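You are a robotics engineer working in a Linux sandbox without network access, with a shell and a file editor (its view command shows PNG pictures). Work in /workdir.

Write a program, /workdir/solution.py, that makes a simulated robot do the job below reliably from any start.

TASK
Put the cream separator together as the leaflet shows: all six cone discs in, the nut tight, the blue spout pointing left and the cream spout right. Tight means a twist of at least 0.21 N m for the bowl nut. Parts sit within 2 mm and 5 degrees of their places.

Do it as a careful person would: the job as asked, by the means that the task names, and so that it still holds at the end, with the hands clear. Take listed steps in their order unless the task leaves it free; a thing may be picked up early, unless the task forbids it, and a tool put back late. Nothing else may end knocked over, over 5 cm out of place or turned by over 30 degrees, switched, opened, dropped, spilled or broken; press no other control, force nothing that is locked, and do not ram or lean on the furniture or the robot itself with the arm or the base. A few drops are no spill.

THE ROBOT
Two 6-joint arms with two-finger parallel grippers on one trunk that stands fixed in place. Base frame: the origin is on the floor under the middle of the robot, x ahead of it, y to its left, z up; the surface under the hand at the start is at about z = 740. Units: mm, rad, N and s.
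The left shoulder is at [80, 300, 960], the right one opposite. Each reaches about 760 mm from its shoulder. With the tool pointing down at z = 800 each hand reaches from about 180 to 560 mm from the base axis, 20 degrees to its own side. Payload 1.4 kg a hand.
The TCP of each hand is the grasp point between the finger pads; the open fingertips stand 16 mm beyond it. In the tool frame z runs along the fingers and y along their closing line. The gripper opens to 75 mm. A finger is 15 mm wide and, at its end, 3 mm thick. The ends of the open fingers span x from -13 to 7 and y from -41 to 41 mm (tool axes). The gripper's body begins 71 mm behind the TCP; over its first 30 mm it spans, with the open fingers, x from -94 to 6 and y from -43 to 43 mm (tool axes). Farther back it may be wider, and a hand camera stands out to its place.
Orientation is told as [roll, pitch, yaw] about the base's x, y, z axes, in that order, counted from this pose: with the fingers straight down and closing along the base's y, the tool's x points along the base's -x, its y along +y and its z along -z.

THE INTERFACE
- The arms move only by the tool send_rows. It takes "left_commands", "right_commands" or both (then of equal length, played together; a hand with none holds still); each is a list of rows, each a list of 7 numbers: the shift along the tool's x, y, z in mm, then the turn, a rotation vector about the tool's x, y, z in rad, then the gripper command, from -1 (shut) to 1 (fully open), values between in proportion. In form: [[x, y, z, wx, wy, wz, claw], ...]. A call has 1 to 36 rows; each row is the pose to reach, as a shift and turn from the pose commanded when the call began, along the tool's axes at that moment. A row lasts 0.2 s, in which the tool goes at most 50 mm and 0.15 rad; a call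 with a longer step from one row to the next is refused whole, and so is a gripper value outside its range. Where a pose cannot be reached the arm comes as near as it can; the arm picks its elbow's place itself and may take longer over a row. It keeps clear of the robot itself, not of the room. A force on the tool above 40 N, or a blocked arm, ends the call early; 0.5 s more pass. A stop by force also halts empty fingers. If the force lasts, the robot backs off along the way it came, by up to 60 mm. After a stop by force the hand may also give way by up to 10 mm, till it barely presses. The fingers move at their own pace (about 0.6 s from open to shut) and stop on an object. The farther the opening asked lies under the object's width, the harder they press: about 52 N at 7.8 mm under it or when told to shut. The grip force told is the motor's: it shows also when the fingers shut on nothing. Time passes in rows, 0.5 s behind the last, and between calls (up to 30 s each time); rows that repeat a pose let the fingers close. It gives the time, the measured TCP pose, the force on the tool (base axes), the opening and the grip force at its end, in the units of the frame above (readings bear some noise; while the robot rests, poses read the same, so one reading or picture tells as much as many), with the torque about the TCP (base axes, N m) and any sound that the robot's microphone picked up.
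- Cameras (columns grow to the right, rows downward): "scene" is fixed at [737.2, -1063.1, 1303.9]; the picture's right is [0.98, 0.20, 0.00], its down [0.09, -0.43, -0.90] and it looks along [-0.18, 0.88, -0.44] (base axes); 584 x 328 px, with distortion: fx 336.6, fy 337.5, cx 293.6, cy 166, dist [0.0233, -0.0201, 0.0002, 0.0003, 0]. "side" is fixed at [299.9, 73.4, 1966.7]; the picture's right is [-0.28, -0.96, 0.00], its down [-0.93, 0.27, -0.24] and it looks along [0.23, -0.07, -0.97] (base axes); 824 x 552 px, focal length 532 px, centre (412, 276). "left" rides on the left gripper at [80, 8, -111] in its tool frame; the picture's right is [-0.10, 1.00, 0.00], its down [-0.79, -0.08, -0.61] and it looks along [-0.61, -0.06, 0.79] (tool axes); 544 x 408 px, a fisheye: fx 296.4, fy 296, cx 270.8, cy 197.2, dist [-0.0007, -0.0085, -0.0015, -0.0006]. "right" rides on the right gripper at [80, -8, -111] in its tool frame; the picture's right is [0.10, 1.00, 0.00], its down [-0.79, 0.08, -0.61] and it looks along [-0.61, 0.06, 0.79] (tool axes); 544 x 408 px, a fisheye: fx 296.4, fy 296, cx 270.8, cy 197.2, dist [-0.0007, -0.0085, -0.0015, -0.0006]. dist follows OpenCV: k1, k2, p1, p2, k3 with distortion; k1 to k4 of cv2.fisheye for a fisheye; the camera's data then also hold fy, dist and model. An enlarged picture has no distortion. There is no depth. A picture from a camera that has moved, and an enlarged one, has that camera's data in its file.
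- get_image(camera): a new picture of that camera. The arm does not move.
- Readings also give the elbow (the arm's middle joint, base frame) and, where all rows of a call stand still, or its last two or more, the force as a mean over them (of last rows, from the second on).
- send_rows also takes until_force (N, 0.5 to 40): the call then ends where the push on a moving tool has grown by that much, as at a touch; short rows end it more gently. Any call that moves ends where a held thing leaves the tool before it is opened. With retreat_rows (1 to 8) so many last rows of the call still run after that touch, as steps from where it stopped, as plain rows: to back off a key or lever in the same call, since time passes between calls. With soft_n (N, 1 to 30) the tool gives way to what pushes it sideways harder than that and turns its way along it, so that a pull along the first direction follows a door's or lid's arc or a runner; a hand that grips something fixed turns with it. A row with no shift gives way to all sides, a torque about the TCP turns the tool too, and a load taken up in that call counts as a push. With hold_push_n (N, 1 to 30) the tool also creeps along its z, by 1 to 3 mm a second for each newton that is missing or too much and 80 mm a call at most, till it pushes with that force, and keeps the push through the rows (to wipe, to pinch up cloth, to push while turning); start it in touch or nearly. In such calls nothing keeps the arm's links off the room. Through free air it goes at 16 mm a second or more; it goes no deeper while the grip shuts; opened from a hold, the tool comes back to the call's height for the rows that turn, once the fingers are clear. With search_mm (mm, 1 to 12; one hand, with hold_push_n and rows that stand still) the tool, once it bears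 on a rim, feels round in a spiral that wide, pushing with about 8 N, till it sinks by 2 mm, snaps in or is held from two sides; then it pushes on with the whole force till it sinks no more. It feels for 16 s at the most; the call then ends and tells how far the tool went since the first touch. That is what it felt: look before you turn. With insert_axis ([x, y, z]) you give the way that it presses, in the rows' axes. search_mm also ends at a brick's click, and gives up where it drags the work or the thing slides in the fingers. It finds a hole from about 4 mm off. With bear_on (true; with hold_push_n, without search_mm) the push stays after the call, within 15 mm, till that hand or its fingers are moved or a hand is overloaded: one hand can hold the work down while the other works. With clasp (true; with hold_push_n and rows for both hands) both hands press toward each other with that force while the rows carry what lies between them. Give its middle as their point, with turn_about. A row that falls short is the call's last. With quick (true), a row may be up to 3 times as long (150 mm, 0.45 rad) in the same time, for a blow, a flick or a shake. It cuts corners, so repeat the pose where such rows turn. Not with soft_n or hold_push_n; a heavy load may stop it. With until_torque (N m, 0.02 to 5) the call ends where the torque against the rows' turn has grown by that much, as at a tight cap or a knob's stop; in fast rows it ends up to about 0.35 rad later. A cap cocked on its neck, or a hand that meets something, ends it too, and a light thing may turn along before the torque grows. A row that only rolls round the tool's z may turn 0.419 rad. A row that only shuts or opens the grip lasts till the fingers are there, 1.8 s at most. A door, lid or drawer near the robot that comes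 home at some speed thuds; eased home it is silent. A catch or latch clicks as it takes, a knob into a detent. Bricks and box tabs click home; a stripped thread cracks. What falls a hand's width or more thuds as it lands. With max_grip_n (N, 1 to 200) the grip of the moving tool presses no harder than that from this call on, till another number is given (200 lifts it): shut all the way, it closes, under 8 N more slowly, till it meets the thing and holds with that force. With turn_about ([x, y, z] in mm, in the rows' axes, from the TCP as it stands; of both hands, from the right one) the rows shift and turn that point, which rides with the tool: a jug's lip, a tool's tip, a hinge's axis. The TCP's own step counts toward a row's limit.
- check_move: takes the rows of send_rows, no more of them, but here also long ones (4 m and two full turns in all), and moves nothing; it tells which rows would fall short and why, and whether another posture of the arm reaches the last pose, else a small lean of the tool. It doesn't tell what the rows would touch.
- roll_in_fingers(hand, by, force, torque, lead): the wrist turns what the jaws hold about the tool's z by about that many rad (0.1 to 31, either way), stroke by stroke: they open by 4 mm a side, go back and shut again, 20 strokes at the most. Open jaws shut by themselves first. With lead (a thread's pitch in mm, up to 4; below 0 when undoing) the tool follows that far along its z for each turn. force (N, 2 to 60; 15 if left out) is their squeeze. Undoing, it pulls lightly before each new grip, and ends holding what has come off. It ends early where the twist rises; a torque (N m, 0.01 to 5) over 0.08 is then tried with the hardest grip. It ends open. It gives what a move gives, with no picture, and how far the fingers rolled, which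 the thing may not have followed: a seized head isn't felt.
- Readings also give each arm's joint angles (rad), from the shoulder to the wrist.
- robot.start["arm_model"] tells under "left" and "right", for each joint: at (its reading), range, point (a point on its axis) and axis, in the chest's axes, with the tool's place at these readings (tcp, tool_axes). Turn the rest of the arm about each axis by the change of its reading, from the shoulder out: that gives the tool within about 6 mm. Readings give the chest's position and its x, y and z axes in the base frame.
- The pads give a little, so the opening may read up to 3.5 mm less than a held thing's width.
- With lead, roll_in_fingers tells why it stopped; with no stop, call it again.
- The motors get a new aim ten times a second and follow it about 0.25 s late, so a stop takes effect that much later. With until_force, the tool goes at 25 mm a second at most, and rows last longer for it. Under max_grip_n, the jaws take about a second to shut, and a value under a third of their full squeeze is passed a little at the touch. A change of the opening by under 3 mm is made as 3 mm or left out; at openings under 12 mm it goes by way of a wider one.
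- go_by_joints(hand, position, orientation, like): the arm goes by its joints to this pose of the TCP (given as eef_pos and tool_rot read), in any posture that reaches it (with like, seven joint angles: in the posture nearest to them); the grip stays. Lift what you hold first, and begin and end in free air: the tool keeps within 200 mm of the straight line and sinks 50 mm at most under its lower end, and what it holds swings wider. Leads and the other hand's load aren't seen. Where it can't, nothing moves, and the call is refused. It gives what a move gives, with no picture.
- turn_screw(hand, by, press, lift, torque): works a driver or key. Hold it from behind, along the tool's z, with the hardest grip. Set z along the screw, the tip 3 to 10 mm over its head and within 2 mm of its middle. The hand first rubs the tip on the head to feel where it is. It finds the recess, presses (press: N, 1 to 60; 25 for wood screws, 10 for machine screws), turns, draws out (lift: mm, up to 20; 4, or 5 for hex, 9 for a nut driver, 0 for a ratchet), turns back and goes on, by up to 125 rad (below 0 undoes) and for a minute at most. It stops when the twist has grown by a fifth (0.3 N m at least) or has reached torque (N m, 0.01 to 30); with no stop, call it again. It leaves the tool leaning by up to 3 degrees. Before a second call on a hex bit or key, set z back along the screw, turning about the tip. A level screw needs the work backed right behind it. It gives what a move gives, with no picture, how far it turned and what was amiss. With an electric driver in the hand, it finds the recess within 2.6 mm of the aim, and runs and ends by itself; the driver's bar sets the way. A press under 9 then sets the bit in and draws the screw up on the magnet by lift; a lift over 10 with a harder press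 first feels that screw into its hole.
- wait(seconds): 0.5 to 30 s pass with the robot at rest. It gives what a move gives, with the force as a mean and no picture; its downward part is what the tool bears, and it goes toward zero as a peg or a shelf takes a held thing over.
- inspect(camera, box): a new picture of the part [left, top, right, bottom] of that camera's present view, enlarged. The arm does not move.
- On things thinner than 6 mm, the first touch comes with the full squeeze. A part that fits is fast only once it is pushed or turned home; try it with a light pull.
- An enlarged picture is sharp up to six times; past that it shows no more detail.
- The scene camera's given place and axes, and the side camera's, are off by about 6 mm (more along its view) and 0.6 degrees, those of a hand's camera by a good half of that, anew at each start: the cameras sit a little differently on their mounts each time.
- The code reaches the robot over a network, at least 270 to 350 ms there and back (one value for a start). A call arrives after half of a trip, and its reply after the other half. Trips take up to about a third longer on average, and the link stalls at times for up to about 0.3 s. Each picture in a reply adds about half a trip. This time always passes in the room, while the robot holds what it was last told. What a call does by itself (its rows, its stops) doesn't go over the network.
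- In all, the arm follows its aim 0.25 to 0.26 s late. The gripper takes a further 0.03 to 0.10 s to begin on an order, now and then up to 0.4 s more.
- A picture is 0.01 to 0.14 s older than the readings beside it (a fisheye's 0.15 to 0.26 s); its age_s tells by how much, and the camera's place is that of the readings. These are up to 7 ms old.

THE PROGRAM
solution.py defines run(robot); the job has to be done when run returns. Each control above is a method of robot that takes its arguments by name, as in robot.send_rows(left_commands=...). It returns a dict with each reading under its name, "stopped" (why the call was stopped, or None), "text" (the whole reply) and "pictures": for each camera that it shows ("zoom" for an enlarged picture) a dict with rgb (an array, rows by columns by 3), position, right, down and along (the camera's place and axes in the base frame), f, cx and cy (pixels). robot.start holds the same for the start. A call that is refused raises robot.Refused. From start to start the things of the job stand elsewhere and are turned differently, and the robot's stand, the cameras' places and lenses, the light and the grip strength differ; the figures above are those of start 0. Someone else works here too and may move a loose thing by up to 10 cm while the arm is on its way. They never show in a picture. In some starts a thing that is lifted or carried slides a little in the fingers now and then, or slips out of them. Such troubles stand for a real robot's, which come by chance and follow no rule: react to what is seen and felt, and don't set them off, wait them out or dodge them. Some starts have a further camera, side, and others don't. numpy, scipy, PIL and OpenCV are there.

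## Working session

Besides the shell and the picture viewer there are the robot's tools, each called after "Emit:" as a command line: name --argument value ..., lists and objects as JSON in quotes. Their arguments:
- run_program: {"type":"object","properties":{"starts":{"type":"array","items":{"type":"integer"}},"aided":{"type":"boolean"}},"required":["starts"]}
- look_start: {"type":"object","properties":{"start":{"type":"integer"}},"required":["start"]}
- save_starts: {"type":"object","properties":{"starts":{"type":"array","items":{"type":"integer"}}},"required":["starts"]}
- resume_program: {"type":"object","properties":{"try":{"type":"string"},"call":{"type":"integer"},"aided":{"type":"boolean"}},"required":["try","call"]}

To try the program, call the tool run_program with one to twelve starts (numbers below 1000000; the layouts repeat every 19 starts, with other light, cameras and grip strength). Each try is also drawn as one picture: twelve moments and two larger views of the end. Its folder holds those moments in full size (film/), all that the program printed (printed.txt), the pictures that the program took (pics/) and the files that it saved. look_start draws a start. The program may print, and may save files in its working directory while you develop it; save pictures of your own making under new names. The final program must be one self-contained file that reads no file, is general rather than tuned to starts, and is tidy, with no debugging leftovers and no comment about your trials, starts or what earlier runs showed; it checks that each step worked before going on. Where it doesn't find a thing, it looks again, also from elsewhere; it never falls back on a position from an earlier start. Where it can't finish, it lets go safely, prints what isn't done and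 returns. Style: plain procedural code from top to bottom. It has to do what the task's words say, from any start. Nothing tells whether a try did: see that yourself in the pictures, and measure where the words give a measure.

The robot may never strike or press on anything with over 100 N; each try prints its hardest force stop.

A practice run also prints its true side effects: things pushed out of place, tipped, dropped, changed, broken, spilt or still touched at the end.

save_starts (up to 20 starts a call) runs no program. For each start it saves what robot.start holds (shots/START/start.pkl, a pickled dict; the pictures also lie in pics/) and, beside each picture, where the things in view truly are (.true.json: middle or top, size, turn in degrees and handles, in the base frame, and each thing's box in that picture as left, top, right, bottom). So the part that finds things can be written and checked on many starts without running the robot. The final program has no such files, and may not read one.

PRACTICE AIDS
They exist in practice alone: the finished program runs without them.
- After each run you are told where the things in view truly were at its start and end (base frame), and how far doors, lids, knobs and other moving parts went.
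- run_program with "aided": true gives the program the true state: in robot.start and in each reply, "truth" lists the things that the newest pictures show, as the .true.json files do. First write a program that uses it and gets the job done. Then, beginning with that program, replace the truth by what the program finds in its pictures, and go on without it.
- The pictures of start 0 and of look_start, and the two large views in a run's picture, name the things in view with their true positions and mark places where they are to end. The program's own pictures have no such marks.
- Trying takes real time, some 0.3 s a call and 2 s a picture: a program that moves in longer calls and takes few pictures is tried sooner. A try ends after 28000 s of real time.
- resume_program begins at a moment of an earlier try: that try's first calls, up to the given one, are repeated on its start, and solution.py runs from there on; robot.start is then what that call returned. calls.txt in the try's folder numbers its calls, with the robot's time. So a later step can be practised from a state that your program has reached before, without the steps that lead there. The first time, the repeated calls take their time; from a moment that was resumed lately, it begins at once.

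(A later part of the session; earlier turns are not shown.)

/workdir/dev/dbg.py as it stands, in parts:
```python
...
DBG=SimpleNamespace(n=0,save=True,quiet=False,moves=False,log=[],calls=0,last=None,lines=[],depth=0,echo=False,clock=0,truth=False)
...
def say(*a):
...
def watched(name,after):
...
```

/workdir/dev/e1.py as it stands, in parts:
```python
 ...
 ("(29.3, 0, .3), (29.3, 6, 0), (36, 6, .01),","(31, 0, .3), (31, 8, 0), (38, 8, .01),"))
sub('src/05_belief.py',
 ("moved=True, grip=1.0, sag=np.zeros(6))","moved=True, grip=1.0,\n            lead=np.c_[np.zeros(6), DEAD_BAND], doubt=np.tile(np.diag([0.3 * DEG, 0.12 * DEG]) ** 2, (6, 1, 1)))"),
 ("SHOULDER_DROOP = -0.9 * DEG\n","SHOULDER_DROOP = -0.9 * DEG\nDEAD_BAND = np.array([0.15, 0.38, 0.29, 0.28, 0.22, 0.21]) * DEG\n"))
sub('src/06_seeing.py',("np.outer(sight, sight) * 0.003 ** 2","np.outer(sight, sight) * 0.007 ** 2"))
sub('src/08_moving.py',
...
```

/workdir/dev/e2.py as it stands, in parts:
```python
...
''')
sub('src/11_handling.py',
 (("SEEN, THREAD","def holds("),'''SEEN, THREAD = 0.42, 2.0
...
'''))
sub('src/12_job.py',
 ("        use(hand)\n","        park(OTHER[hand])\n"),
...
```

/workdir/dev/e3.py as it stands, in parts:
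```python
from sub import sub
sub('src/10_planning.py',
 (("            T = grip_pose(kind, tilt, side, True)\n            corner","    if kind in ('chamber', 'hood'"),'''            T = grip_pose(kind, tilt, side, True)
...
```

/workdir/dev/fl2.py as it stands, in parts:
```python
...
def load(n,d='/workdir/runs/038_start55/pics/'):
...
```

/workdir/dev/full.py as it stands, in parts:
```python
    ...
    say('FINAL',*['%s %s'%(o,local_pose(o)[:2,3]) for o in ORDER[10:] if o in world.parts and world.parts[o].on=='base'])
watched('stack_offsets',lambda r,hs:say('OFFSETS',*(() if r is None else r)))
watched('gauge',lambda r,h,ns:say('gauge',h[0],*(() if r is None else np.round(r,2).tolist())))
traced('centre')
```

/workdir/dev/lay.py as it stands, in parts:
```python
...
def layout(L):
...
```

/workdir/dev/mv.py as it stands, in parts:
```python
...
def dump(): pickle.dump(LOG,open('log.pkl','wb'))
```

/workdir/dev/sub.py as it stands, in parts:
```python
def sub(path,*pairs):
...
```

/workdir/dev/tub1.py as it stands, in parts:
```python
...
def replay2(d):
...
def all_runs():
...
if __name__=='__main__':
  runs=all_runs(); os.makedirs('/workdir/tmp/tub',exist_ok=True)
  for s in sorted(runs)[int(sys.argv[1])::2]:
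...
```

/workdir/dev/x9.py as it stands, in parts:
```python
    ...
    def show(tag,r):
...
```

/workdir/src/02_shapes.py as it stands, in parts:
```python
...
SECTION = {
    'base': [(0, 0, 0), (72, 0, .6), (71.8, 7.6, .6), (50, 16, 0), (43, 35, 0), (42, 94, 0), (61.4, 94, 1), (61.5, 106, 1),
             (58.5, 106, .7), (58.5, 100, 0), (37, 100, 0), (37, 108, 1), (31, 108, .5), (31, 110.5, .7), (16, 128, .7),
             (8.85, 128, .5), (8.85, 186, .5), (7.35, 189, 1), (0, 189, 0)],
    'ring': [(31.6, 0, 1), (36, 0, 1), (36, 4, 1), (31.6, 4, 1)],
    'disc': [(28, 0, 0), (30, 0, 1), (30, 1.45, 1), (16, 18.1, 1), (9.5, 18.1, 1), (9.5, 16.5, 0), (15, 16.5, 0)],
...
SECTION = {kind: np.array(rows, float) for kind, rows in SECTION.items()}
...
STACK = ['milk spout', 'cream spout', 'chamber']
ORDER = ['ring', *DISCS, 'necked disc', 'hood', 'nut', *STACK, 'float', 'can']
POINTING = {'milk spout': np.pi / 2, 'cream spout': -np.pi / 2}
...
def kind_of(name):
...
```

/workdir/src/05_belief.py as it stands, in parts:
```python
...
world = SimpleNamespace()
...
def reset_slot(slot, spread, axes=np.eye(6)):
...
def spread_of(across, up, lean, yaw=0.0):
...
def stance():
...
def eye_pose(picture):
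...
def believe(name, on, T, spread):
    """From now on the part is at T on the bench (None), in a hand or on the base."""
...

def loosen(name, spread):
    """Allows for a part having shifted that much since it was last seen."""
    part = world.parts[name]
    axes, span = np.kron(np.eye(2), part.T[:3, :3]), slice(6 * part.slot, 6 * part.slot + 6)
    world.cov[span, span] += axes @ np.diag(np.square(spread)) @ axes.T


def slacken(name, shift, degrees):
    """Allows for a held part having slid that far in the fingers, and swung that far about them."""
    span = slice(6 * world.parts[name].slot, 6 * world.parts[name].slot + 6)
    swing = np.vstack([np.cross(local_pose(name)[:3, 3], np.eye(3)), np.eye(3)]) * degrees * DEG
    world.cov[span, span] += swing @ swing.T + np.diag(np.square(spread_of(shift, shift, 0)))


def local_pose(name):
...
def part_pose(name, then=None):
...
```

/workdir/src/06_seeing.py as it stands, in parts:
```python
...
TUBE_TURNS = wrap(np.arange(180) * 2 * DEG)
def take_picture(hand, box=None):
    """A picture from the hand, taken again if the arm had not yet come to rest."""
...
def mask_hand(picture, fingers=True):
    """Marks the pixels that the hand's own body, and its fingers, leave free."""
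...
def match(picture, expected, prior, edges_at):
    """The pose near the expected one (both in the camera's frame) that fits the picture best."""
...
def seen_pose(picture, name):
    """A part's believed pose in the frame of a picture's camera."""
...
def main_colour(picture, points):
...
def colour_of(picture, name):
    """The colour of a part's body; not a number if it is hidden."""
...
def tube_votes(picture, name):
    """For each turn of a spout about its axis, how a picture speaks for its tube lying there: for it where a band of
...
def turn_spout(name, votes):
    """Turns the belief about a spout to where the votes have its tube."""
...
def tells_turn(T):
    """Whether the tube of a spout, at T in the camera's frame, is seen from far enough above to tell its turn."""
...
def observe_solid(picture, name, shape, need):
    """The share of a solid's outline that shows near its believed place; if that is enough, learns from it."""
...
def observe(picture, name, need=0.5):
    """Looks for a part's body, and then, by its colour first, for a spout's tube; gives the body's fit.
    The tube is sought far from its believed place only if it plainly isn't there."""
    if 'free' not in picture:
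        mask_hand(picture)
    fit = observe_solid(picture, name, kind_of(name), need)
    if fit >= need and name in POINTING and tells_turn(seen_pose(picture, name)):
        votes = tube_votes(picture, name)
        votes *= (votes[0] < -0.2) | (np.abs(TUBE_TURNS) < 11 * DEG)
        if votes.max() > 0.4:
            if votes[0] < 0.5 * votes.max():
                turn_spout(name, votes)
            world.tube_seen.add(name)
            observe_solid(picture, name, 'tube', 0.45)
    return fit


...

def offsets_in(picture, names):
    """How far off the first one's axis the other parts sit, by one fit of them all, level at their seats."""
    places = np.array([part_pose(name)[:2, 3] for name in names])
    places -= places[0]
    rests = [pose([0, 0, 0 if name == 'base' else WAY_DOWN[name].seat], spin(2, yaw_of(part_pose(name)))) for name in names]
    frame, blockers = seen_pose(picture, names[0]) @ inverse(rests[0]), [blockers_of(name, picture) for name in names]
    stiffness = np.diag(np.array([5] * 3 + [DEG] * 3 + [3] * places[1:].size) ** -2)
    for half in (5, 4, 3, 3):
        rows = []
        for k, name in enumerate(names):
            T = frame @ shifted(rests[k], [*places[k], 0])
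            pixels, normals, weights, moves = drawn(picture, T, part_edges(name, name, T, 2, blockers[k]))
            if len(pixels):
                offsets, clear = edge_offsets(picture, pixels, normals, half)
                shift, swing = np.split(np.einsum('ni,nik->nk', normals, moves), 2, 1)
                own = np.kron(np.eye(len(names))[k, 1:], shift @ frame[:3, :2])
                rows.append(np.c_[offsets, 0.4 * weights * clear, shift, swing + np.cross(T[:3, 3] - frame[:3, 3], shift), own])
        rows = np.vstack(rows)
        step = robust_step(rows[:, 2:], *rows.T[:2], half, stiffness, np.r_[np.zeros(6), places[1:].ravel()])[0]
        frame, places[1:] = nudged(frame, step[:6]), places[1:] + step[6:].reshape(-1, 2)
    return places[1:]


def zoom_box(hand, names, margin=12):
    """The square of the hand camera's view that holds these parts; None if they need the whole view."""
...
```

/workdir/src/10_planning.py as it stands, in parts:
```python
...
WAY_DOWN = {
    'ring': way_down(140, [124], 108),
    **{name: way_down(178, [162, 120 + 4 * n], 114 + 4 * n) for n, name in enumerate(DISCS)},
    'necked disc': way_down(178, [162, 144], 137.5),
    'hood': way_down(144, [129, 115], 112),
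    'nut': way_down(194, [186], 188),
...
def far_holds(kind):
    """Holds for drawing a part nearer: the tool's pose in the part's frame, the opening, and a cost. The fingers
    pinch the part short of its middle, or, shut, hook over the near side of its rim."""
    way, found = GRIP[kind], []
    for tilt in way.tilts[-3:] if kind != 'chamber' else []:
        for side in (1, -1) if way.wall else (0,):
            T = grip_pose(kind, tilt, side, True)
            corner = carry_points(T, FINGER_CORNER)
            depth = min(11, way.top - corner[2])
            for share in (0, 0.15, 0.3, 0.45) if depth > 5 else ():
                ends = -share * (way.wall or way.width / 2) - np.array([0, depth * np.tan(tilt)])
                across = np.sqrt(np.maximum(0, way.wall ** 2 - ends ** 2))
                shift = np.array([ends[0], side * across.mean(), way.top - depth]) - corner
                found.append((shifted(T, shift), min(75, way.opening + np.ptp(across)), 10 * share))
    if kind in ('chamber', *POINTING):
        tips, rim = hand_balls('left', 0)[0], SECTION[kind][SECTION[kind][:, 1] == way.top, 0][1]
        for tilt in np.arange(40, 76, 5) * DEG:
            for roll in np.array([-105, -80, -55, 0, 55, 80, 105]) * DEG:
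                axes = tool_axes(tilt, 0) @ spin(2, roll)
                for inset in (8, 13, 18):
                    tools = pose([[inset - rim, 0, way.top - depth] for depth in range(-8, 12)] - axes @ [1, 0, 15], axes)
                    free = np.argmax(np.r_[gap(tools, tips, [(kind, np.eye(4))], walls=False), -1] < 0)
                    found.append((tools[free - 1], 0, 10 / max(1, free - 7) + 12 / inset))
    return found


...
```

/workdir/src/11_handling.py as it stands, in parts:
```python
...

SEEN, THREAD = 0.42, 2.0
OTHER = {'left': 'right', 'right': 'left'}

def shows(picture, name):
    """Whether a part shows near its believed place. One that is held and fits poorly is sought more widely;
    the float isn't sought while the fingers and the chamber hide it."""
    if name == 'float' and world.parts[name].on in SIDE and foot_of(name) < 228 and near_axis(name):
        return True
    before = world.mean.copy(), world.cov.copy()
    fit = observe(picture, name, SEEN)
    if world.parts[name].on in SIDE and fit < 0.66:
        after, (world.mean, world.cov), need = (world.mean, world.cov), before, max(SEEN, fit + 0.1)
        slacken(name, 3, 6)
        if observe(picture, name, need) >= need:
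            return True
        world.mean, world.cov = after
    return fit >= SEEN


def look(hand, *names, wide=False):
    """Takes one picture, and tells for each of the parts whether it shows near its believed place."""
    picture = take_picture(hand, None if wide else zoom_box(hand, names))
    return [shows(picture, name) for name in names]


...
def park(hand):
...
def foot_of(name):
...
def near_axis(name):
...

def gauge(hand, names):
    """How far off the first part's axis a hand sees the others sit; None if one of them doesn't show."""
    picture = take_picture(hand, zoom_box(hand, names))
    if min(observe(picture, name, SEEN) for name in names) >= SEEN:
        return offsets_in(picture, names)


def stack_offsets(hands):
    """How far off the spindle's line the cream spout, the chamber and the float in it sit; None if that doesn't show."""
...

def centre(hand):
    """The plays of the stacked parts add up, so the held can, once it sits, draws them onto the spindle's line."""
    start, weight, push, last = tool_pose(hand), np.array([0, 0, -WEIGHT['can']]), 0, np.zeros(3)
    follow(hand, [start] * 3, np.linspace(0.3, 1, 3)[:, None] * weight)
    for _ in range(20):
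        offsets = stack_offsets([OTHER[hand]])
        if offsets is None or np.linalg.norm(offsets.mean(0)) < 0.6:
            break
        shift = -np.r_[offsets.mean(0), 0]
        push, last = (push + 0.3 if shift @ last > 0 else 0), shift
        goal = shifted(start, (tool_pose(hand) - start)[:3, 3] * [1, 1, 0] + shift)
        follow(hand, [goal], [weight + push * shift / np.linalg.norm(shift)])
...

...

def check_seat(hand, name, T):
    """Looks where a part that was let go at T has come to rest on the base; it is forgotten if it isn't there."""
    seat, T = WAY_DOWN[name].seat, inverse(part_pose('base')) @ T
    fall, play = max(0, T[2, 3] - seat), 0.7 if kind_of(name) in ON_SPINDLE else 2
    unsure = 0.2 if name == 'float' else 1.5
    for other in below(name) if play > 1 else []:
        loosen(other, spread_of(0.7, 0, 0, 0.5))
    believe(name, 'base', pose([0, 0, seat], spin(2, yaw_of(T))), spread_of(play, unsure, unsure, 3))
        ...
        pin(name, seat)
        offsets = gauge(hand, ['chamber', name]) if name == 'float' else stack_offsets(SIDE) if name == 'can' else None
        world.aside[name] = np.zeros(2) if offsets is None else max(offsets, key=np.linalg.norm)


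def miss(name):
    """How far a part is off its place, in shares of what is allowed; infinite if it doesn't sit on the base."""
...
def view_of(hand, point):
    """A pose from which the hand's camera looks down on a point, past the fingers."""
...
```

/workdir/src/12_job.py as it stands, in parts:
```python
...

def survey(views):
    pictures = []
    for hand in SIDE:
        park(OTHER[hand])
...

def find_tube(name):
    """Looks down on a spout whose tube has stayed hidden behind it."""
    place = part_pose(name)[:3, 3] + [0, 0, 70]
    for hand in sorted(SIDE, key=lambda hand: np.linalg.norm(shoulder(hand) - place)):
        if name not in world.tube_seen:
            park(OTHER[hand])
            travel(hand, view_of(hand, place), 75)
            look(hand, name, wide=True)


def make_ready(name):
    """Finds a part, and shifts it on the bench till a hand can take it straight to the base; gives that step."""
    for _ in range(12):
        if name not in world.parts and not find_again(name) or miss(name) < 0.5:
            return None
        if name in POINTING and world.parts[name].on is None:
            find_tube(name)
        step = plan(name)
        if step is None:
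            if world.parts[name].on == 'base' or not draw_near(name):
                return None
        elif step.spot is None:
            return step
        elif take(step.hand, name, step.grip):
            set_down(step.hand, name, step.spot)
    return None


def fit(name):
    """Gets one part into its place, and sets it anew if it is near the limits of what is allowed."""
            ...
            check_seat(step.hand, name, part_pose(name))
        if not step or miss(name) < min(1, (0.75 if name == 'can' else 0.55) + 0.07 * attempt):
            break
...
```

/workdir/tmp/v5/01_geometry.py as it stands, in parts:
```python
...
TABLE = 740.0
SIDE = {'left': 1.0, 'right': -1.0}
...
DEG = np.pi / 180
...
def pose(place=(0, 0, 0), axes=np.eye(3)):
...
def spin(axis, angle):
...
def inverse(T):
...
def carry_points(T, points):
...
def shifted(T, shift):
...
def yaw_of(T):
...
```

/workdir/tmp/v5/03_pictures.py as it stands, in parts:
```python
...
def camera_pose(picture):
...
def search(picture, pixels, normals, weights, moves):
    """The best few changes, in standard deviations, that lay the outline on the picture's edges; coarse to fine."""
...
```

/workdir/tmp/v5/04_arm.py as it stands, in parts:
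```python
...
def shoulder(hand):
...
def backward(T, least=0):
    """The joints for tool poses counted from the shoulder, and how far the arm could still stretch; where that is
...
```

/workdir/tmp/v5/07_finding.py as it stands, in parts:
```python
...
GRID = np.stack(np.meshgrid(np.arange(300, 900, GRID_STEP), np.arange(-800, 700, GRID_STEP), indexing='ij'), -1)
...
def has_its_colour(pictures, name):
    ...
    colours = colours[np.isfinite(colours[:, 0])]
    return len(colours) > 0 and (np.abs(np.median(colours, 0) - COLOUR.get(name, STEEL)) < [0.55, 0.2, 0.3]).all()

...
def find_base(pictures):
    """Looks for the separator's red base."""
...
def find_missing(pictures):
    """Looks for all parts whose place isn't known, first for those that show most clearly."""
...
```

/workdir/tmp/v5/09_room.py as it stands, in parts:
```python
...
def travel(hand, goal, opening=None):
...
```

```bash
cd /workdir/dev && cat > tub6.py <<'E'
exec(open('tub3.py').read().split("def spout_views")[0])
R=[]
for d in sorted(glob.glob('/workdir/runs/04[3468]_start*'))[int(sys.argv[1])::2]:
    if not os.path.exists(d+'/calls.txt'): continue
    L=open(d+'/trace.txt').read().split('\n'); cur=None; free=False; pend=[]
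    calls=[int(l.split()[0]) for l in open(d+'/calls.txt') if l.split()[-1] in('inspect','get_image')]
    files=sorted([f for f in glob.glob(d+'/pics/*.json') if not os.path.basename(f).startswith('000')],key=lambda f:int(os.path.basename(f).split('_')[0]))
    if len(calls)!=len(files): continue
    F=dict(zip(calls,files)); run=int(d.split('start')[-1]); axis=np.array({1:(650,-150),3:(600,0),5:(600,0),7:(650,-50),12:(650,-50),15:(650,-50),10:(650,50),13:(650,50),16:(650,-100),17:(600,-200)}.get(run%19,(600,-100)))-[5,0]
    for l in L:
        m=re.match(r'\[(\d+)\] CHECKPOINT',l)
        if m: cur=d+'/world_%03d.pkl'%int(m[1])
        if re.search('LETGO',l): free=bool(re.search('LETGO (milk|cream|chamber|can)',l)); pend=[]
        m=re.match(r'\[(\d+)\]\s+see#(\d+) (\w) (\w) base fit (\S+) OK',l)
        if m and free and int(m[1]) in F: pend.append((m[3],m[4],F[int(m[1])],int(m[2])))
        if 'TRUTH' in l and free and pend and ' axis' in l:
            free=False; tr={}
            for t in l.split('TRUTH')[1].split(' axis')[0].split('|'):
                q=re.match(r'\s*([a-z ]+) \[(.*?)\] z(\d+) t(\d+)(?: y(\S+))?',t)
                if q and q[1] in ORDER[10:]: tr[q[1]]=np.r_[np.array(q[2].split(),float)-axis,float(q[3])-740,float(q[4]),float(q[5] or 0)]
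            if any(v[3]>0 or abs(v[2]-WAY_DOWN[k].seat)>1 for k,v in tr.items()): continue
            for h,z,f,i in pend:
                w=pickle.load(open(cur,'rb')); st=w.pop('_start'); w['tube_seen']=set(); vars(world).update(w)
                for k in list(world.parts):
                    if k!='base': del world.parts[k]
                for k,v in tr.items(): believe(k,'base',pose([0,0,WAY_DOWN[k].seat],spin(2,(v[4]+(3 if i%2 else -3))*DEG)),spread_of(1.5,.3,.2,3))
                h={'l':'left','r':'right'}[h]; p=dict(st['pictures'][h]) if z=='w' else {}; p.update(json.load(open(f))); p['rgb']=cv2.imread(f[:-4]+'png')[...,::-1].copy()
                a=world.arms[h]; a.read=shifted(camera_pose(p),a.bias)@inverse(a.mount); a.joints=backward(shifted(a.read,-shoulder(h)))[0]
                reset_slot(a.plays[0],spread_of(3,3,.4,.4)); p=mask_hand(dict(p,hand=h,stance=stance(),opening=75))
                if observe(p,'base',0.6)<0.6: continue
                for k in POINTING:
                    if k in tr and observe_solid(p,k,k,0.42)>0.42 and tells_turn(seen_pose(p,k)):
                        v=tube_votes(p,k); fit=observe_solid(p,k,'tube',0.3)
                        R.append((k,(h=='left')==(k[0]=='m'),v[0],v[np.abs(TUBE_TURNS)<11*DEG].max(),v.max(),fit,yaw_of(local_pose(k))/DEG-tr[k][4]))
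pickle.dump(R,open('/tmp/tub6_%s.pkl'%sys.argv[1],'wb'))
E
(python tub6.py 0 &) ; python tub6.py 1; sleep 12; python - <<'E'
import pickle,numpy as np
np.set_printoptions(precision=2,suppress=True,linewidth=150)
R=pickle.load(open('/tmp/tub6_0.pkl','rb'))+pickle.load(open('/tmp/tub6_1.pkl','rb'))
for k in('milk spout','cream spout'):
  for near in(True,False):
    a=np.array([r[2:] for r in R if r[0]==k and r[1]==near]); 
    if not len(a): continue
    print(k,near,len(a)); 
    for n,c in zip(['v0','vwin','vmax','fit','err'],a.T): print('  ',n,np.percentile(c,[0,5,25,50,75,95,100]))
    g=a[a[:,3]>0.5]; print('   fit>.5',len(g),'err',g[:,4].mean().round(2),g[:,4].std().round(2),np.abs(g[:,4]).max().round(1) if len(g) else 0)
E
```

```text
milk spout True 151
   v0 [-0.22 -0.09  0.02  0.13  0.23  0.62  0.8 ]
   vwin [0.   0.   0.16 0.24 0.32 0.76 0.85]
   vmax [0.   0.   0.16 0.24 0.32 0.76 0.85]
   fit [0.49 0.52 0.56 0.59 0.61 0.71 0.77]
   err [-2.86 -1.69 -0.76  0.    0.61  1.16  1.84]
   fit>.5 150 err -0.1 0.91 2.9
milk spout False 25
   v0 [-0.1  -0.01  0.    0.62  0.75  0.8   0.9 ]
   vwin [0.   0.   0.17 0.67 0.8  0.9  0.9 ]
   vmax [0.   0.   0.17 0.67 0.8  0.9  0.9 ]
   fit [0.   0.   0.62 0.65 0.71 0.79 0.87]
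   err [-2.99 -0.64  0.91  1.24  1.63  2.91  3.  ]
   fit>.5 22 err 1.2 0.73 2.6
cream spout True 17
   v0 [0.   0.   0.15 0.18 0.22 0.33 0.35]
   vwin [0.   0.   0.21 0.23 0.25 0.37 0.37]
   vmax [0.   0.   0.21 0.23 0.25 0.37 0.37]
   fit [0.58 0.59 0.63 0.66 0.68 0.7  0.72]
   err [-1.63 -1.29 -0.88 -0.68  0.71  1.21  1.69]
   fit>.5 17 err -0.26 0.94 1.7
```

```bash
cd /workdir/dev && sed -i "s/yaw_of(local_pose(k))\/DEG-tr\[k\]\[4\]))/yaw_of(local_pose(k))\/DEG-tr[k][4],i%2,int(d.split('start')[-1]),len(tr),world.cov[6*world.parts[k].slot+5,6*world.parts[k].slot+5]**.5\/DEG))/" tub6.py && (python tub6.py 0 &) ; python tub6.py 1; sleep 12; python - <<'E'
import pickle,numpy as np
np.set_printoptions(precision=2,suppress=True,linewidth=150)
R=pickle.load(open('/tmp/tub6_0.pkl','rb'))+pickle.load(open('/tmp/tub6_1.pkl','rb'))
a=np.array([r[2:] for r in R if r[0][0]=='m' and r[1]])
for s in (0,1): g=a[a[:,5]==s]; print(s,g[:,4].mean(),g[:,4].std(),g[:,8].mean())
for n in range(1,6): g=a[a[:,7]==n]; print('n',n,len(g),g[:,4].mean().round(2),g[:,4].std().round(2)) if len(g) else 0
for s in np.unique(a[:,6]): print(int(s),int(s)%19,a[a[:,6]==s][:,4][:9])
E
```

```text
0 -0.197651132323373 0.8987571342585945 0.4821548398000915
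1 0.0008988865126923824 0.910722449694206 0.47590144279511054
n 1 37 -0.19 0.7
n 2 39 -0.03 1.01
n 3 35 0.02 0.79
n 5 40 -0.2 1.05
60 3 [ 0.37 -0.03 -0.3  -0.18 -1.88]
61 4 [ 0.19 -0.54 -0.03  0.48]
63 6 [-0.82  0.06 -0.2  -0.23]
64 7 [-0.19  1.01  0.09  0.75  1.09 -0.4  -0.49 -0.6 ]
65 8 [-0.45  0.58  0.82  1.11]
68 11 [-0.6   0.56  0.06  0.28  0.57]
70 13 [-0.59 -0.02 -1.37]
71 14 [ 0.18 -0.18  0.64  1.05 -0.4  -0.07  0.09]
72 15 [-0.89 -2.86  0.14  0.76  0.65 -1.69 -0.91]
73 16 [-1.09 -2.04 -1.3  -1.61 -1.26]
75 18 [-0.84 -1.97 -2.16 -1.43 -0.98 -0.9  -1.5  -0.74]
77 1 [-0.18 -0.31  0.19  0.05]
83 7 [-0.21  1.48  0.81  0.82  0.63 -0.11  0.31  0.6   0.96]
85 9 [-0.05  1.08  1.3   0.39  1.14  0.99]
94 18 [1.65 1.54 1.18 1.84 0.69]
96 1 [0.25 0.76 0.88 0.96 0.13 1.41]
98 3 [ 0.18 -0.83 -0.93 -0.18 -0.83]
100 5 [-0.75  0.03 -0.02 -0.45 -1.2  -0.5  -0.5 ]
102 7 [-0.7   0.62  0.1   0.57  0.81]
105 10 [0.15 0.11 0.58 0.  ]
108 13 [0.17 0.54 1.57]
110 15 [-1.34 -1.03 -0.94 -1.09 -1.57 -0.76]
113 18 [0.33 0.09 0.28 1.01 0.94]
115 1 [0.71 0.62 0.67 0.24 0.45]
117 3 [-0.34 -1.76 -0.88 -0.4  -0.83]
121 7 [-0.72  0.12 -0.2 ]
124 10 [-0.96 -1.06  0.67 -1.68 -1.51]
130 16 [ 0.33  0.32 -1.02 -0.37 -2.61]
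131 17 [-0.28  0.62  0.86]
```

```bash
cd /workdir && cat > /tmp/e.py <<'E'
from sub import sub
sub('src/10_planning.py',
("SECTION[kind][SECTION[kind][:, 1] == way.top, 0][1]","SECTION[kind][np.abs(SECTION[kind][:, 1] - way.top) < 1, 0][1]"))
sub('src/05_belief.py',
('''def loosen(name, spread):
    """Allows for a part having shifted that much since it was last seen."""
    part = world.parts[name]
    axes, span = np.kron(np.eye(2), part.T[:3, :3]), slice(6 * part.slot, 6 * part.slot + 6)
    world.cov[span, span] += axes @ np.diag(np.square(spread)) @ axes.T
''','''def widen(slot, root):
    span = slice(6 * slot, 6 * slot + 6)
    world.cov[span, span] += root @ root.T


def loosen(name, spread):
    """Allows for a part having shifted that much since it was last seen."""
    widen(world.parts[name].slot, np.kron(np.eye(2), world.parts[name].T[:3, :3]) * spread)
'''),
('''    span = slice(6 * world.parts[name].slot, 6 * world.parts[name].slot + 6)
    swing = np.vstack([np.cross(local_pose(name)[:3, 3], np.eye(3)), np.eye(3)]) * degrees * DEG
    world.cov[span, span] += swing @ swing.T + np.diag(np.square(spread_of(shift, shift, 0)))
''','''    swing = np.vstack([np.cross(local_pose(name)[:3, 3], np.eye(3)), np.eye(3)]) * degrees * DEG
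    widen(world.parts[name].slot, np.hstack([swing, shift * np.eye(6, 3)]))
'''))
sub('src/06_seeing.py',
('''        if votes.max() > 0.4:
            if votes[0] < 0.5 * votes.max():
                turn_spout(name, votes)
            world.tube_seen.add(name)
            observe_solid(picture, name, 'tube', 0.45)
''','''        stands_out = votes.max() > 0.4
        if stands_out and votes[0] < 0.5 * votes.max():
            turn_spout(name, votes)
        if (stands_out or world.parts[name].on) and observe_solid(picture, name, 'tube', 0.48) >= 0.48:
            world.tube_seen.add(name)
'''),
('''def offsets_in(picture, names):
    """How far off the first one's axis the other parts sit, by one fit of them all, level at their seats."""
    places = np.array([part_pose(name)[:2, 3] for name in names])
    places -= places[0]
''','''def offset_in(picture, names):
    """How far off the first one's axis the last of these parts sits, by one fit of them all, level at their seats."""
    places = np.outer(np.arange(len(names)) > 0, (part_pose(names[-1]) - part_pose(names[0]))[:2, 3])
'''),
("    return places[1:]\n","    return places[-1]\n"))
s=open('../src/11_handling.py').read()
a=s.index('def shows('); b=s.index('def look(')
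s=s[:a]+'''def shows(picture, name):
    """Whether a part shows near its believed place. If it fits poorly, one that is held is sought more widely, and so
    is the base, in case the camera is farther off than thought. The float isn't sought while held in the chamber."""
    held, need = world.parts[name].on in SIDE, CLEARLY_SEEN if name == 'base' else SEEN
    if held and name == 'float' and foot_of(name) < 228 and near_axis(name):
        return True
    before = world.mean.copy(), world.cov.copy()
    fit = observe(picture, name, need)
    if (held or name == 'base') and fit < 0.66:
        after, (world.mean, world.cov), better = (world.mean, world.cov), before, max(need, fit + 0.1)
        if held:
            slacken(name, 3, 6)
        else:
            widen(picture['stance'][picture['hand']][1], np.diag(spread_of(3, 3, 0.5, 0.5)))
        if observe(picture, name, better) >= better:
            return True
        world.mean, world.cov = after
    return fit >= need


'''+s[b:]
a=s.index('def gauge('); b=s.index('def centre(')
s=s[:a]+'''def gauge(hands, names):
    """How far off the first part's axis these hands see the last one sit; None if they don't both show."""
    found = []
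    loosen(names[-1], spread_of(1, 0, 0))
    for hand in hands:
        picture = take_picture(hand, zoom_box(hand, names))
        if shows(picture, names[0]) and observe(picture, names[-1], CLEARLY_SEEN) >= CLEARLY_SEEN:
            found.append(offset_in(picture, names))
    return np.mean(found, 0) if found else None


'''+s[b:]
open('../src/11_handling.py','w').write(s)
sub('src/11_handling.py',
("SEEN, THREAD = 0.42, 2.0","SEEN, CLEARLY_SEEN, THREAD = 0.42, 0.55, 2.0"),
('''        offsets = stack_offsets([OTHER[hand]])
        if offsets is None or np.linalg.norm(offsets.mean(0)) < 0.6:
            break
        shift = -np.r_[offsets.mean(0), 0]
''','''        offset = gauge([OTHER[hand]], ['base', *STACK])
        shift = np.zeros(3) if offset is None else -np.r_[offset + 0.4 * world.aside['float'], 0]
        if np.linalg.norm(shift) < 0.65:
            break
'''),
('''        offsets = gauge(hand, ['chamber', name]) if name == 'float' else stack_offsets(SIDE) if name == 'can' else None
        world.aside[name] = np.zeros(2) if offsets is None else max(offsets, key=np.linalg.norm)
''','''        measure(hand, name)
'''),
('''def check_seat(hand, name, T):
''','''def find_tube(name):
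    """Looks down on a spout whose tube hasn't shown yet."""
    place = part_pose(name)[:3, 3] + [0, 0, 70]
    for hand in sorted(SIDE, key=lambda hand: np.linalg.norm(shoulder(hand) - place)):
        if name not in world.tube_seen:
            park(OTHER[hand])
            travel(hand, view_of(hand, place), 75)
            look(hand, name, wide=True)


def measure(hand, name):
    """Measures what isn't settled by a part's sitting: a spout's turn, the float's place in the chamber, and, with
    the can on, how far the stack's top stands off the spindle's line."""
    if name in POINTING:
        find_tube(name)
    elif name == 'float':
        offset = gauge([hand], ['chamber', name])
        if offset is None:
            del world.parts[name]
        else:
            world.aside[name] = offset
    elif name == 'can':
        offset = gauge(SIDE, ['base', *STACK])
        if offset is not None:
            world.aside[name] = max(1.4 * offset, offset + world.aside['float'], key=np.linalg.norm)


def check_seat(hand, name, T):
'''),
('''    unsure = 0.2 if name == 'float' else 1.5
''','''    unsure = 0.2 if name == 'float' else 1.5
    world.tube_seen.discard(name)
'''))
s=open('../src/12_job.py').read()
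a=s.index('def find_tube('); b=s.index('def make_ready(')
open('../src/12_job.py','w').write(s[:a]+s[b:])
sub('src/12_job.py',
("miss(name) < 0.5:","miss(name) < 0.45:"),
("min(1, (0.75 if name == 'can' else 0.55) + 0.07 * attempt):","min(1, GOOD_ENOUGH.get(name, 0.45) + 0.07 * attempt):"),
("""

def survey(""","""
# The share of the allowed miss that passes at the first attempt; later steps may still add to it.
GOOD_ENOUGH = {'float': 0.6, 'can': 0.8}


def survey("""))
s=open('full.py').read()
s=s.replace("watched('stack_offsets',lambda r,hs:say('OFFSETS',*(() if r is None else r)))\n","").replace("say('gauge',h[0],*(() if r is None else np.round(r,2).tolist()))","say('gauge',*[x[0] for x in h],ns[-1],None if r is None else np.round(r,2).tolist())")
open('full.py','w').write(s)
E
cd dev && PYTHONPATH=. python /tmp/e.py; cd ..; grep -E "STOPPED" runs/048_start115/trace.txt | cut -c1-120; awk '/CHECKPOINT nut/{f=1} /> set_on/{if(f)exit} f' runs/048_start131/trace.txt | sed -E 's/ +/ /g' | cut -c1-130 | grep -v "w .* OK" | head -24
```

```text
[439]     STOPPED stopped in row 4 (right hand): the torque grew by the amount asked; the commanded pose is now the meas
[446]     STOPPED stopped in row 4 (right hand): the torque grew by the amount asked; the commanded pose is now the meas
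[457]     STOPPED stopped in row 4 (right hand): the force on the tool passed its limit at 40 N (the readings are from a
[460]     STOPPED stopped in row 5 (right hand): the force on the tool passed its limit at 40 N (the readings are from a
[268] CHECKPOINT nut clock 661
[268] > fit nut
[268] > make_ready nut
[268] PLAN nut right tilt 40 head 30 cost 0.7 spot None slack 337
[268] < make_ready {hand=right grip=<[-4. -2. 19.] y-150> cost=0.7 spot=None}
[268] > take right nut <[-4. -2. 19.] y-150>
[272] see#190 r z nut fit 0.80 OK at [ 368.7 -161.8 737.2] axis [-0.1 0. ] inno [-1.7 -1.3 1.4]
[276] gripped r tcp [ 363.5 -165.8 755.5] open 0.0 F [0.9 0.1 0.1] M [ 2. 3. -2.]
[276] LETGO nut [-228.7 36.6 -1.8] axis [0.4 0.1]
[278] < take False
[278] > make_ready nut
[278] PLAN nut right tilt 40 head 30 cost 0.7 spot None slack 339
[278] < make_ready {hand=right grip=<[-4. -2. 19.] y-150> cost=0.7 spot=None}
[278] > take right nut <[-4. -2. 19.] y-150>
[280] see#191 r w nut fit 0.18 NO at [ 367.7 -160.2 737.4] axis [1.5 1.1] inno [1.9 0.1 0.8]
[280] < take False
[280] > make_ready nut
[280] > find_again nut
[294] see#193 r w can fit 0.00 NO at [ 587.7 -657.6 740.2] axis [0.2 0.6] inno [0. 0. 0.]
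[294] see#196 l w can fit 0.00 NO at [ 586.5 -656.3 740.2] axis [0.2 0.7] inno [0. 0. 0.]
[294] see#204 l w cream spout fit 0.00 NO at [ 522.6 -323. 739.1] axis [-0.9 0.1] yaw -158.7 inno [0. 0. 0.]
[294] see#218 l w chamber fit 0.00 NO at [ 732. -407.3 740. ] axis [ 0.4 -0.1] inno [0. 0. 0.]
[294] see#219 l w chamber fit 0.00 NO at [ 732. -407.3 740. ] axis [ 0.4 -0.1] inno [0. 0. 0.]
[294] see#220 l w chamber fit 0.00 NO at [ 732. -407.3 740. ] axis [ 0.4 -0.1] inno [0. 0. 0.]
```

```bash
cd /workdir && grep -E "^\[(44[89]|45[0-9]|46[0-9]|47[0-3])\]" runs/048_start115/trace.txt | sed -E 's/ +/ /g' | cut -c1-260 | head -30
```

```text
[449] see#260 r z nut fit 0.80 OK at [ 647.9 -150.9 921.8] axis [ 0.9 -0.2] inno [-1.6 -0.7 5. ]
[449] see#261 r z base fit 0.76 OK at [ 645.9 -153.8 741.4] axis [-0.5 0.1] inno [-0.1 1. -2.4]
[449] see#262 r z hood fit 0.88 OK at [ 645.2 -153.9 853. ] axis [-0.4 -0.1] inno [ 0.7 0.6 -0.3]
[450] see#263 l z base fit 0.74 OK at [ 645.8 -152.6 741.2] axis [-0.2 -0.2] inno [ 0.4 0.5 -0.8]
[450] see#264 l z hood fit 0.81 OK at [ 645. -153. 853.2] axis [-0.4 -0. ] inno [ 0.4 0.4 -0.9]
[450] see#265 l z nut fit 0.48 OK at [ 639.1 -142.7 922.2] axis [0.7 0.1] inno [ 5.2 2.7 -12.3]
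[451] TRUTH [{'name': 'bowl nut', 'centre': [645.0, -150.0, 925.0], 'size': [30.0, 30.0, 12.0], 'yaw': 70.0, 'tilt': 0, 'foot_top_z': [919.0, 931.0]}]
[451] < tighten True
[451] < fit True
[451] > make_ready chamber
[451] PLAN chamber right tilt 66 head -10 cost 8.8 spot <[ 720. -340. 740.] y10> slack 9
[451] > take right chamber <[ -9. -33. 55.] y170>
[453] see#266 r w chamber fit 0.81 OK at [ 811. -251.7 742.8] axis [-0.1 0.1] inno [0.6 0.4 6.5]
[455] see#267 r z chamber fit 0.94 OK at [ 814.7 -250.8 742.4] axis [-0.5 0.2] inno [ 2.6 -1.2 5.9]
[457] STOPPED stopped in row 4 (right hand): the force on the tool passed its limit at 40 N (the readings are from after the stop); the commanded pose is now the measured one
[460] STOPPED stopped in row 5 (right hand): the force on the tool passed its limit at 40 N (the readings are from after the stop); the commanded pose is now the measured one
[462] gripped r tcp [ 801.4 -287.5 803.3] open 3.7 F [-13.8 -0.9 2. ] M [-2. 13. 0.]
[464] see#268 r z chamber fit 0.93 OK at [ 811.3 -257. 806.6] axis [-3.5 -0. ] inno [-4. -0.5 -0.3]
[464] < take True
[464] > set_down right chamber <[ 720. -340. 740.] y10>
[466] LETGO chamber [ 76.5 -187.3 4.6] axis [-0.6 0.2]
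[468] PLAN chamber right tilt 55 head -10 cost 0.6 spot None slack 62
[468] < make_ready {hand=right grip=<[-21. -28. 56.] y150> cost=0.6 spot=None}
[468] > make_ready float
[468] PLAN float right tilt 42 head -30 cost 1.4 spot None slack 155
[468] < make_ready {hand=right grip=<[-4. 2. 32.] y150> cost=1.4 spot=None}
[468] > make_ready can
[468] PLAN can right tilt 60 head -36 cost 0.5 spot None slack 76
[468] < make_ready {hand=right grip=<[-55. -64. 79.] y128> cost=0.5 spot=None}
[468] CHECKPOINT milk spout clock 1237
```

```bash
cd /workdir/dev && cat det6.py | cut -c1-220; time python det6.py 0 72 2>&1 | tail -20 | cut -c1-200
```

```text
exec(open('tub1.py').read().split("if __name__=='__main__':\n  runs=all")[0])
runs=all_runs(); todo=sorted(runs)[int(sys.argv[1])::2] if len(sys.argv)==2 else map(int,sys.argv[2:])
for s in todo:
    pics=replay2(runs[s]); true=layout(s%19); t0=time.time(); ok=find_base(pics); find_missing(pics); err={}
    for n in world.parts:
        if n!='base':
            P=part_pose(n); T=min([T for k,T in true if k==kind_of(n)],key=lambda T:np.linalg.norm(T[:3,3]-P[:3,3])); err[n]=np.linalg.norm(T[:3,3]-P[:3,3])+('spout' in n)*abs(wrap(yaw_of(P)-yaw_of(T)))/DEG
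    w=max(err,key=err.get); m=[n for n in ORDER if n not in world.parts]
    if m or err[w]>9 or len(world.tube_seen)<2: print(s,ok,'missing',m,'worst',w,'%.1f'%err[w],'time',round(time.time()-t0),world.tube_seen,flush=True)
import resource; print('peak MB',resource.getrusage(0).ru_maxrss/1024,'time',round(time.time()-t0),pics[0]['thin'].dtype,pics[0]['direction'].dtype)
72 True missing [] worst necked disc 33.3 time 27 {'milk spout', 'cream spout'}
peak MB 256.48828125 time 27 float32 float32
real	0m28.537s
user	0m31.294s
sys	0m0.124s
```

```bash
cd /workdir/dev && cat > det7.py <<'E'
exec(open('tub1.py').read().split("if __name__=='__main__':\n  runs=all")[0])
runs=all_runs(); s=int(sys.argv[1]); what=sys.argv[2]
pics=replay2(runs[s]); true=layout(s%19); find_base(pics)
print([T[:3,3] for k,T in true if k==what])
_b=borne_out
def borne_out(pictures,name,least=0.56):
    if kind_of(name)==what: DBG.quiet=False; DBG.echo=True; DBG.save=True; print('TRY',part_pose(name)[:3,3],least)
    r=_b(pictures,name,least); DBG.quiet=True
    if kind_of(name)==what: print(r)
    return r
os.chdir('/workdir/tmp'); find_missing(pics)
E
python det7.py 72 'necked disc' 2>&1 | cut -c1-140 | tail -32
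```

```text
[array([548.,  93., 760.])]
Traceback (most recent call last):
  File "/workdir/dev/det7.py", line 11, in <module>
    os.chdir('/workdir/tmp'); find_missing(pics)
                              ~~~~~~~~~~~~^^^^^^
  File "/workdir/src/07_finding.py", line 142, in find_missing
    find_parts(pictures, names, least)
    ~~~~~~~~~~^^^^^^^^^^^^^^^^^^^^^^^^
  File "/workdir/src/07_finding.py", line 130, in find_parts
    if borne_out(pictures, name, least):
       ~~~~~~~~~^^^^^^^^^^^^^^^^^^^^^^^
  File "/workdir/dev/det7.py", line 8, in borne_out
    r=_b(pictures,name,least); DBG.quiet=True
  File "<string>", line 21, in borne_out
  File "<string>", line 21, in borne_out
  File "<string>", line 21, in borne_out
  [Previous line repeated 988 more times]
  File "/workdir/src/05_belief.py", line 127, in part_pose
    return (np.eye(4) if on is None else tool_pose(on, then) if on in SIDE else part_pose(on, then)) @ local_pose(name)
                                                                                                       ~~~~~~~~~~^^^^^^
  File "/workdir/src/05_belief.py", line 122, in local_pose
    return nudged(part.T, world.mean[part.slot])
  File "/workdir/src/01_geometry.py", line 60, in nudged
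    return pose(T[..., :3, 3] + change[:3], turn(change[3:]) @ T[..., :3, :3])
  File "/workdir/src/01_geometry.py", line 19, in pose
    T = np.zeros(np.broadcast_shapes(np.shape(place)[:-1], axes.shape[:-2]) + (4, 4))
                 ~~~~~~~~~~~~~~~~~~~^^^^^^^^^^^^^^^^^^^^^^^^^^^^^^^^^^^^^^^
RecursionError: maximum recursion depth exceeded
```

```bash
cd /workdir/dev && sed -i 's/_b=borne_out/_bo7=borne_out/; s/r=_b(pic/r=_bo7(pic/' det7.py && python det7.py 72 'necked disc' 2>&1 | cut -c1-140 | tail -32
```

```text
[array([548.,  93., 760.])]
TRY [565. 120. 740.] 0.56
[0] see#1 l w necked disc fit 0.00 NO at [565. 120. 740.] axis [-0.  0.] inno [0. 0. 0.]
[0] see#2 l w necked disc fit 0.39 NO at [562.4 123.  739.2] axis [0.1 0.2] inno [ 2.1 -1.8 -2.9]
[0] see#3 l w necked disc fit 0.41 NO at [562.3 129.3 739.1] axis [0.2 0.1] inno [ 5.5 -5.3 -6.1]
[0] see#4 l w necked disc fit 0.38 NO at [567.9 114.8 741.4] axis [-0.  0.] inno [-5.6  2.4  0.6]
[0] see#5 r w necked disc fit 0.74 OK at [557.3 109.5 747.9] axis [ 0.2 -0.2] inno [ -9.8  -2.2 -11.4]
[0] see#6 r w necked disc fit 0.60 OK at [536.8  81.7 773.3] axis [ 0.2 -0.4] inno [-14.2  -2.  -57.7]
[0] see#7 r w necked disc fit 0.68 OK at [561.9 116.1 742.5] axis [ 0.2 -0.2] inno [-1.7  0.6 -2. ]
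[0] see#8 r w necked disc fit 0.63 OK at [542.1  87.5 767.7] axis [ 0.1 -0.2] inno [-34.2   8.5 -27.8]
True
```

```bash
cd /workdir/dev && cat >> det7.py <<'E'
E
python - <<'E'
s=open('det7.py').read().replace("os.chdir(","""_hc7=has_its_colour
def has_its_colour(pictures,name):
    r=_hc7(pictures,name)
    if kind_of(name)==what:
        bench = np.insert(GRID[20:90:4, 40:260:4].reshape(-1, 2), 2, TABLE, 1)
        c=np.array([colour_of(p, name) - main_colour(p, carry_points(inverse(eye_pose(p)), bench)) for p in pictures])
        if np.linalg.norm(part_pose(name)[:2,3]-[T for k,T in true if k==what][0][:2,3])<40: print('COL',part_pose(name)[:3,3],r,np.round(np.nanmedian(c,0),2).tolist(),np.round(c[:,2],2).tolist())
    return r
os.chdir(""")
open('det7.py','w').write(s)
E
python det7.py 72 'necked disc' 2>&1 | grep -v see# | cut -c1-200 | tail
```

```text
[array([548.,  93., 760.])]
COL [545.  95. 760.] False [0.2199999988079071, 0.07000000029802322, -0.4699999988079071] [-0.5400000214576721, -0.4300000071525574, -0.49000000953674316, -0.47999998927116394, -0.5099999904632568, -0
COL [545.  95. 760.] False [0.20999999344348907, 0.07999999821186066, -0.46000000834465027] [-0.5400000214576721, -0.41999998688697815, -0.5099999904632568, -0.4699999988079071, -0.5299999713897705, -
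COL [565. 120. 740.] True [0.1, 0.05, -0.47] [nan, -0.5, -0.07, -0.07, -0.08, -0.49, -0.47, -0.48]
TRY [565. 120. 740.] 0.56
True
```

```bash
cd /workdir && sed -i 's/< \[0.55, 0.2, 0.3\]).all()/< [0.85, 0.2, 0.3]).all()/' src/07_finding.py && dev/mk.sh dev/full.py && python -c "import solution" && cd dev && (python det6.py 0 > /tmp/d0.txt 2>&1 &) ; cd /workdir/dev && timeout 570 python det6.py 1 > /tmp/d1.txt 2>&1; cat /tmp/d0.txt /tmp/d1.txt | cut -c1-200
```

```text
21 True missing [] worst milk spout 12.3 time 19 {'cream spout', 'milk spout'}
30 True missing [] worst milk spout 5.4 time 18 {'cream spout'}
39 True missing [] worst can 7.1 time 18 {'cream spout'}
49 True missing [] worst chamber 5.6 time 19 {'cream spout'}
64 True missing [] worst chamber 5.4 time 19 {'cream spout'}
68 True missing [] worst chamber 3.8 time 20 {'cream spout'}
110 True missing [] worst disc 4 9.5 time 23 {'cream spout', 'milk spout'}
121 True missing [] worst cream spout 5.2 time 20 {'cream spout'}
126 True missing [] worst can 5.2 time 21 {'cream spout'}
26 True missing [] worst chamber 4.4 time 18 {'cream spout'}
40 True missing [] worst milk spout 12.5 time 19 {'cream spout', 'milk spout'}
63 True missing [] worst chamber 4.0 time 19 {'cream spout'}
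83 True missing [] worst chamber 5.5 time 22 {'cream spout'}
102 True missing [] worst chamber 5.2 time 19 {'cream spout'}
113 True missing [] worst milk spout 9.6 time 19 {'cream spout', 'milk spout'}
peak MB 317.97265625 time 21 float32 float32
```

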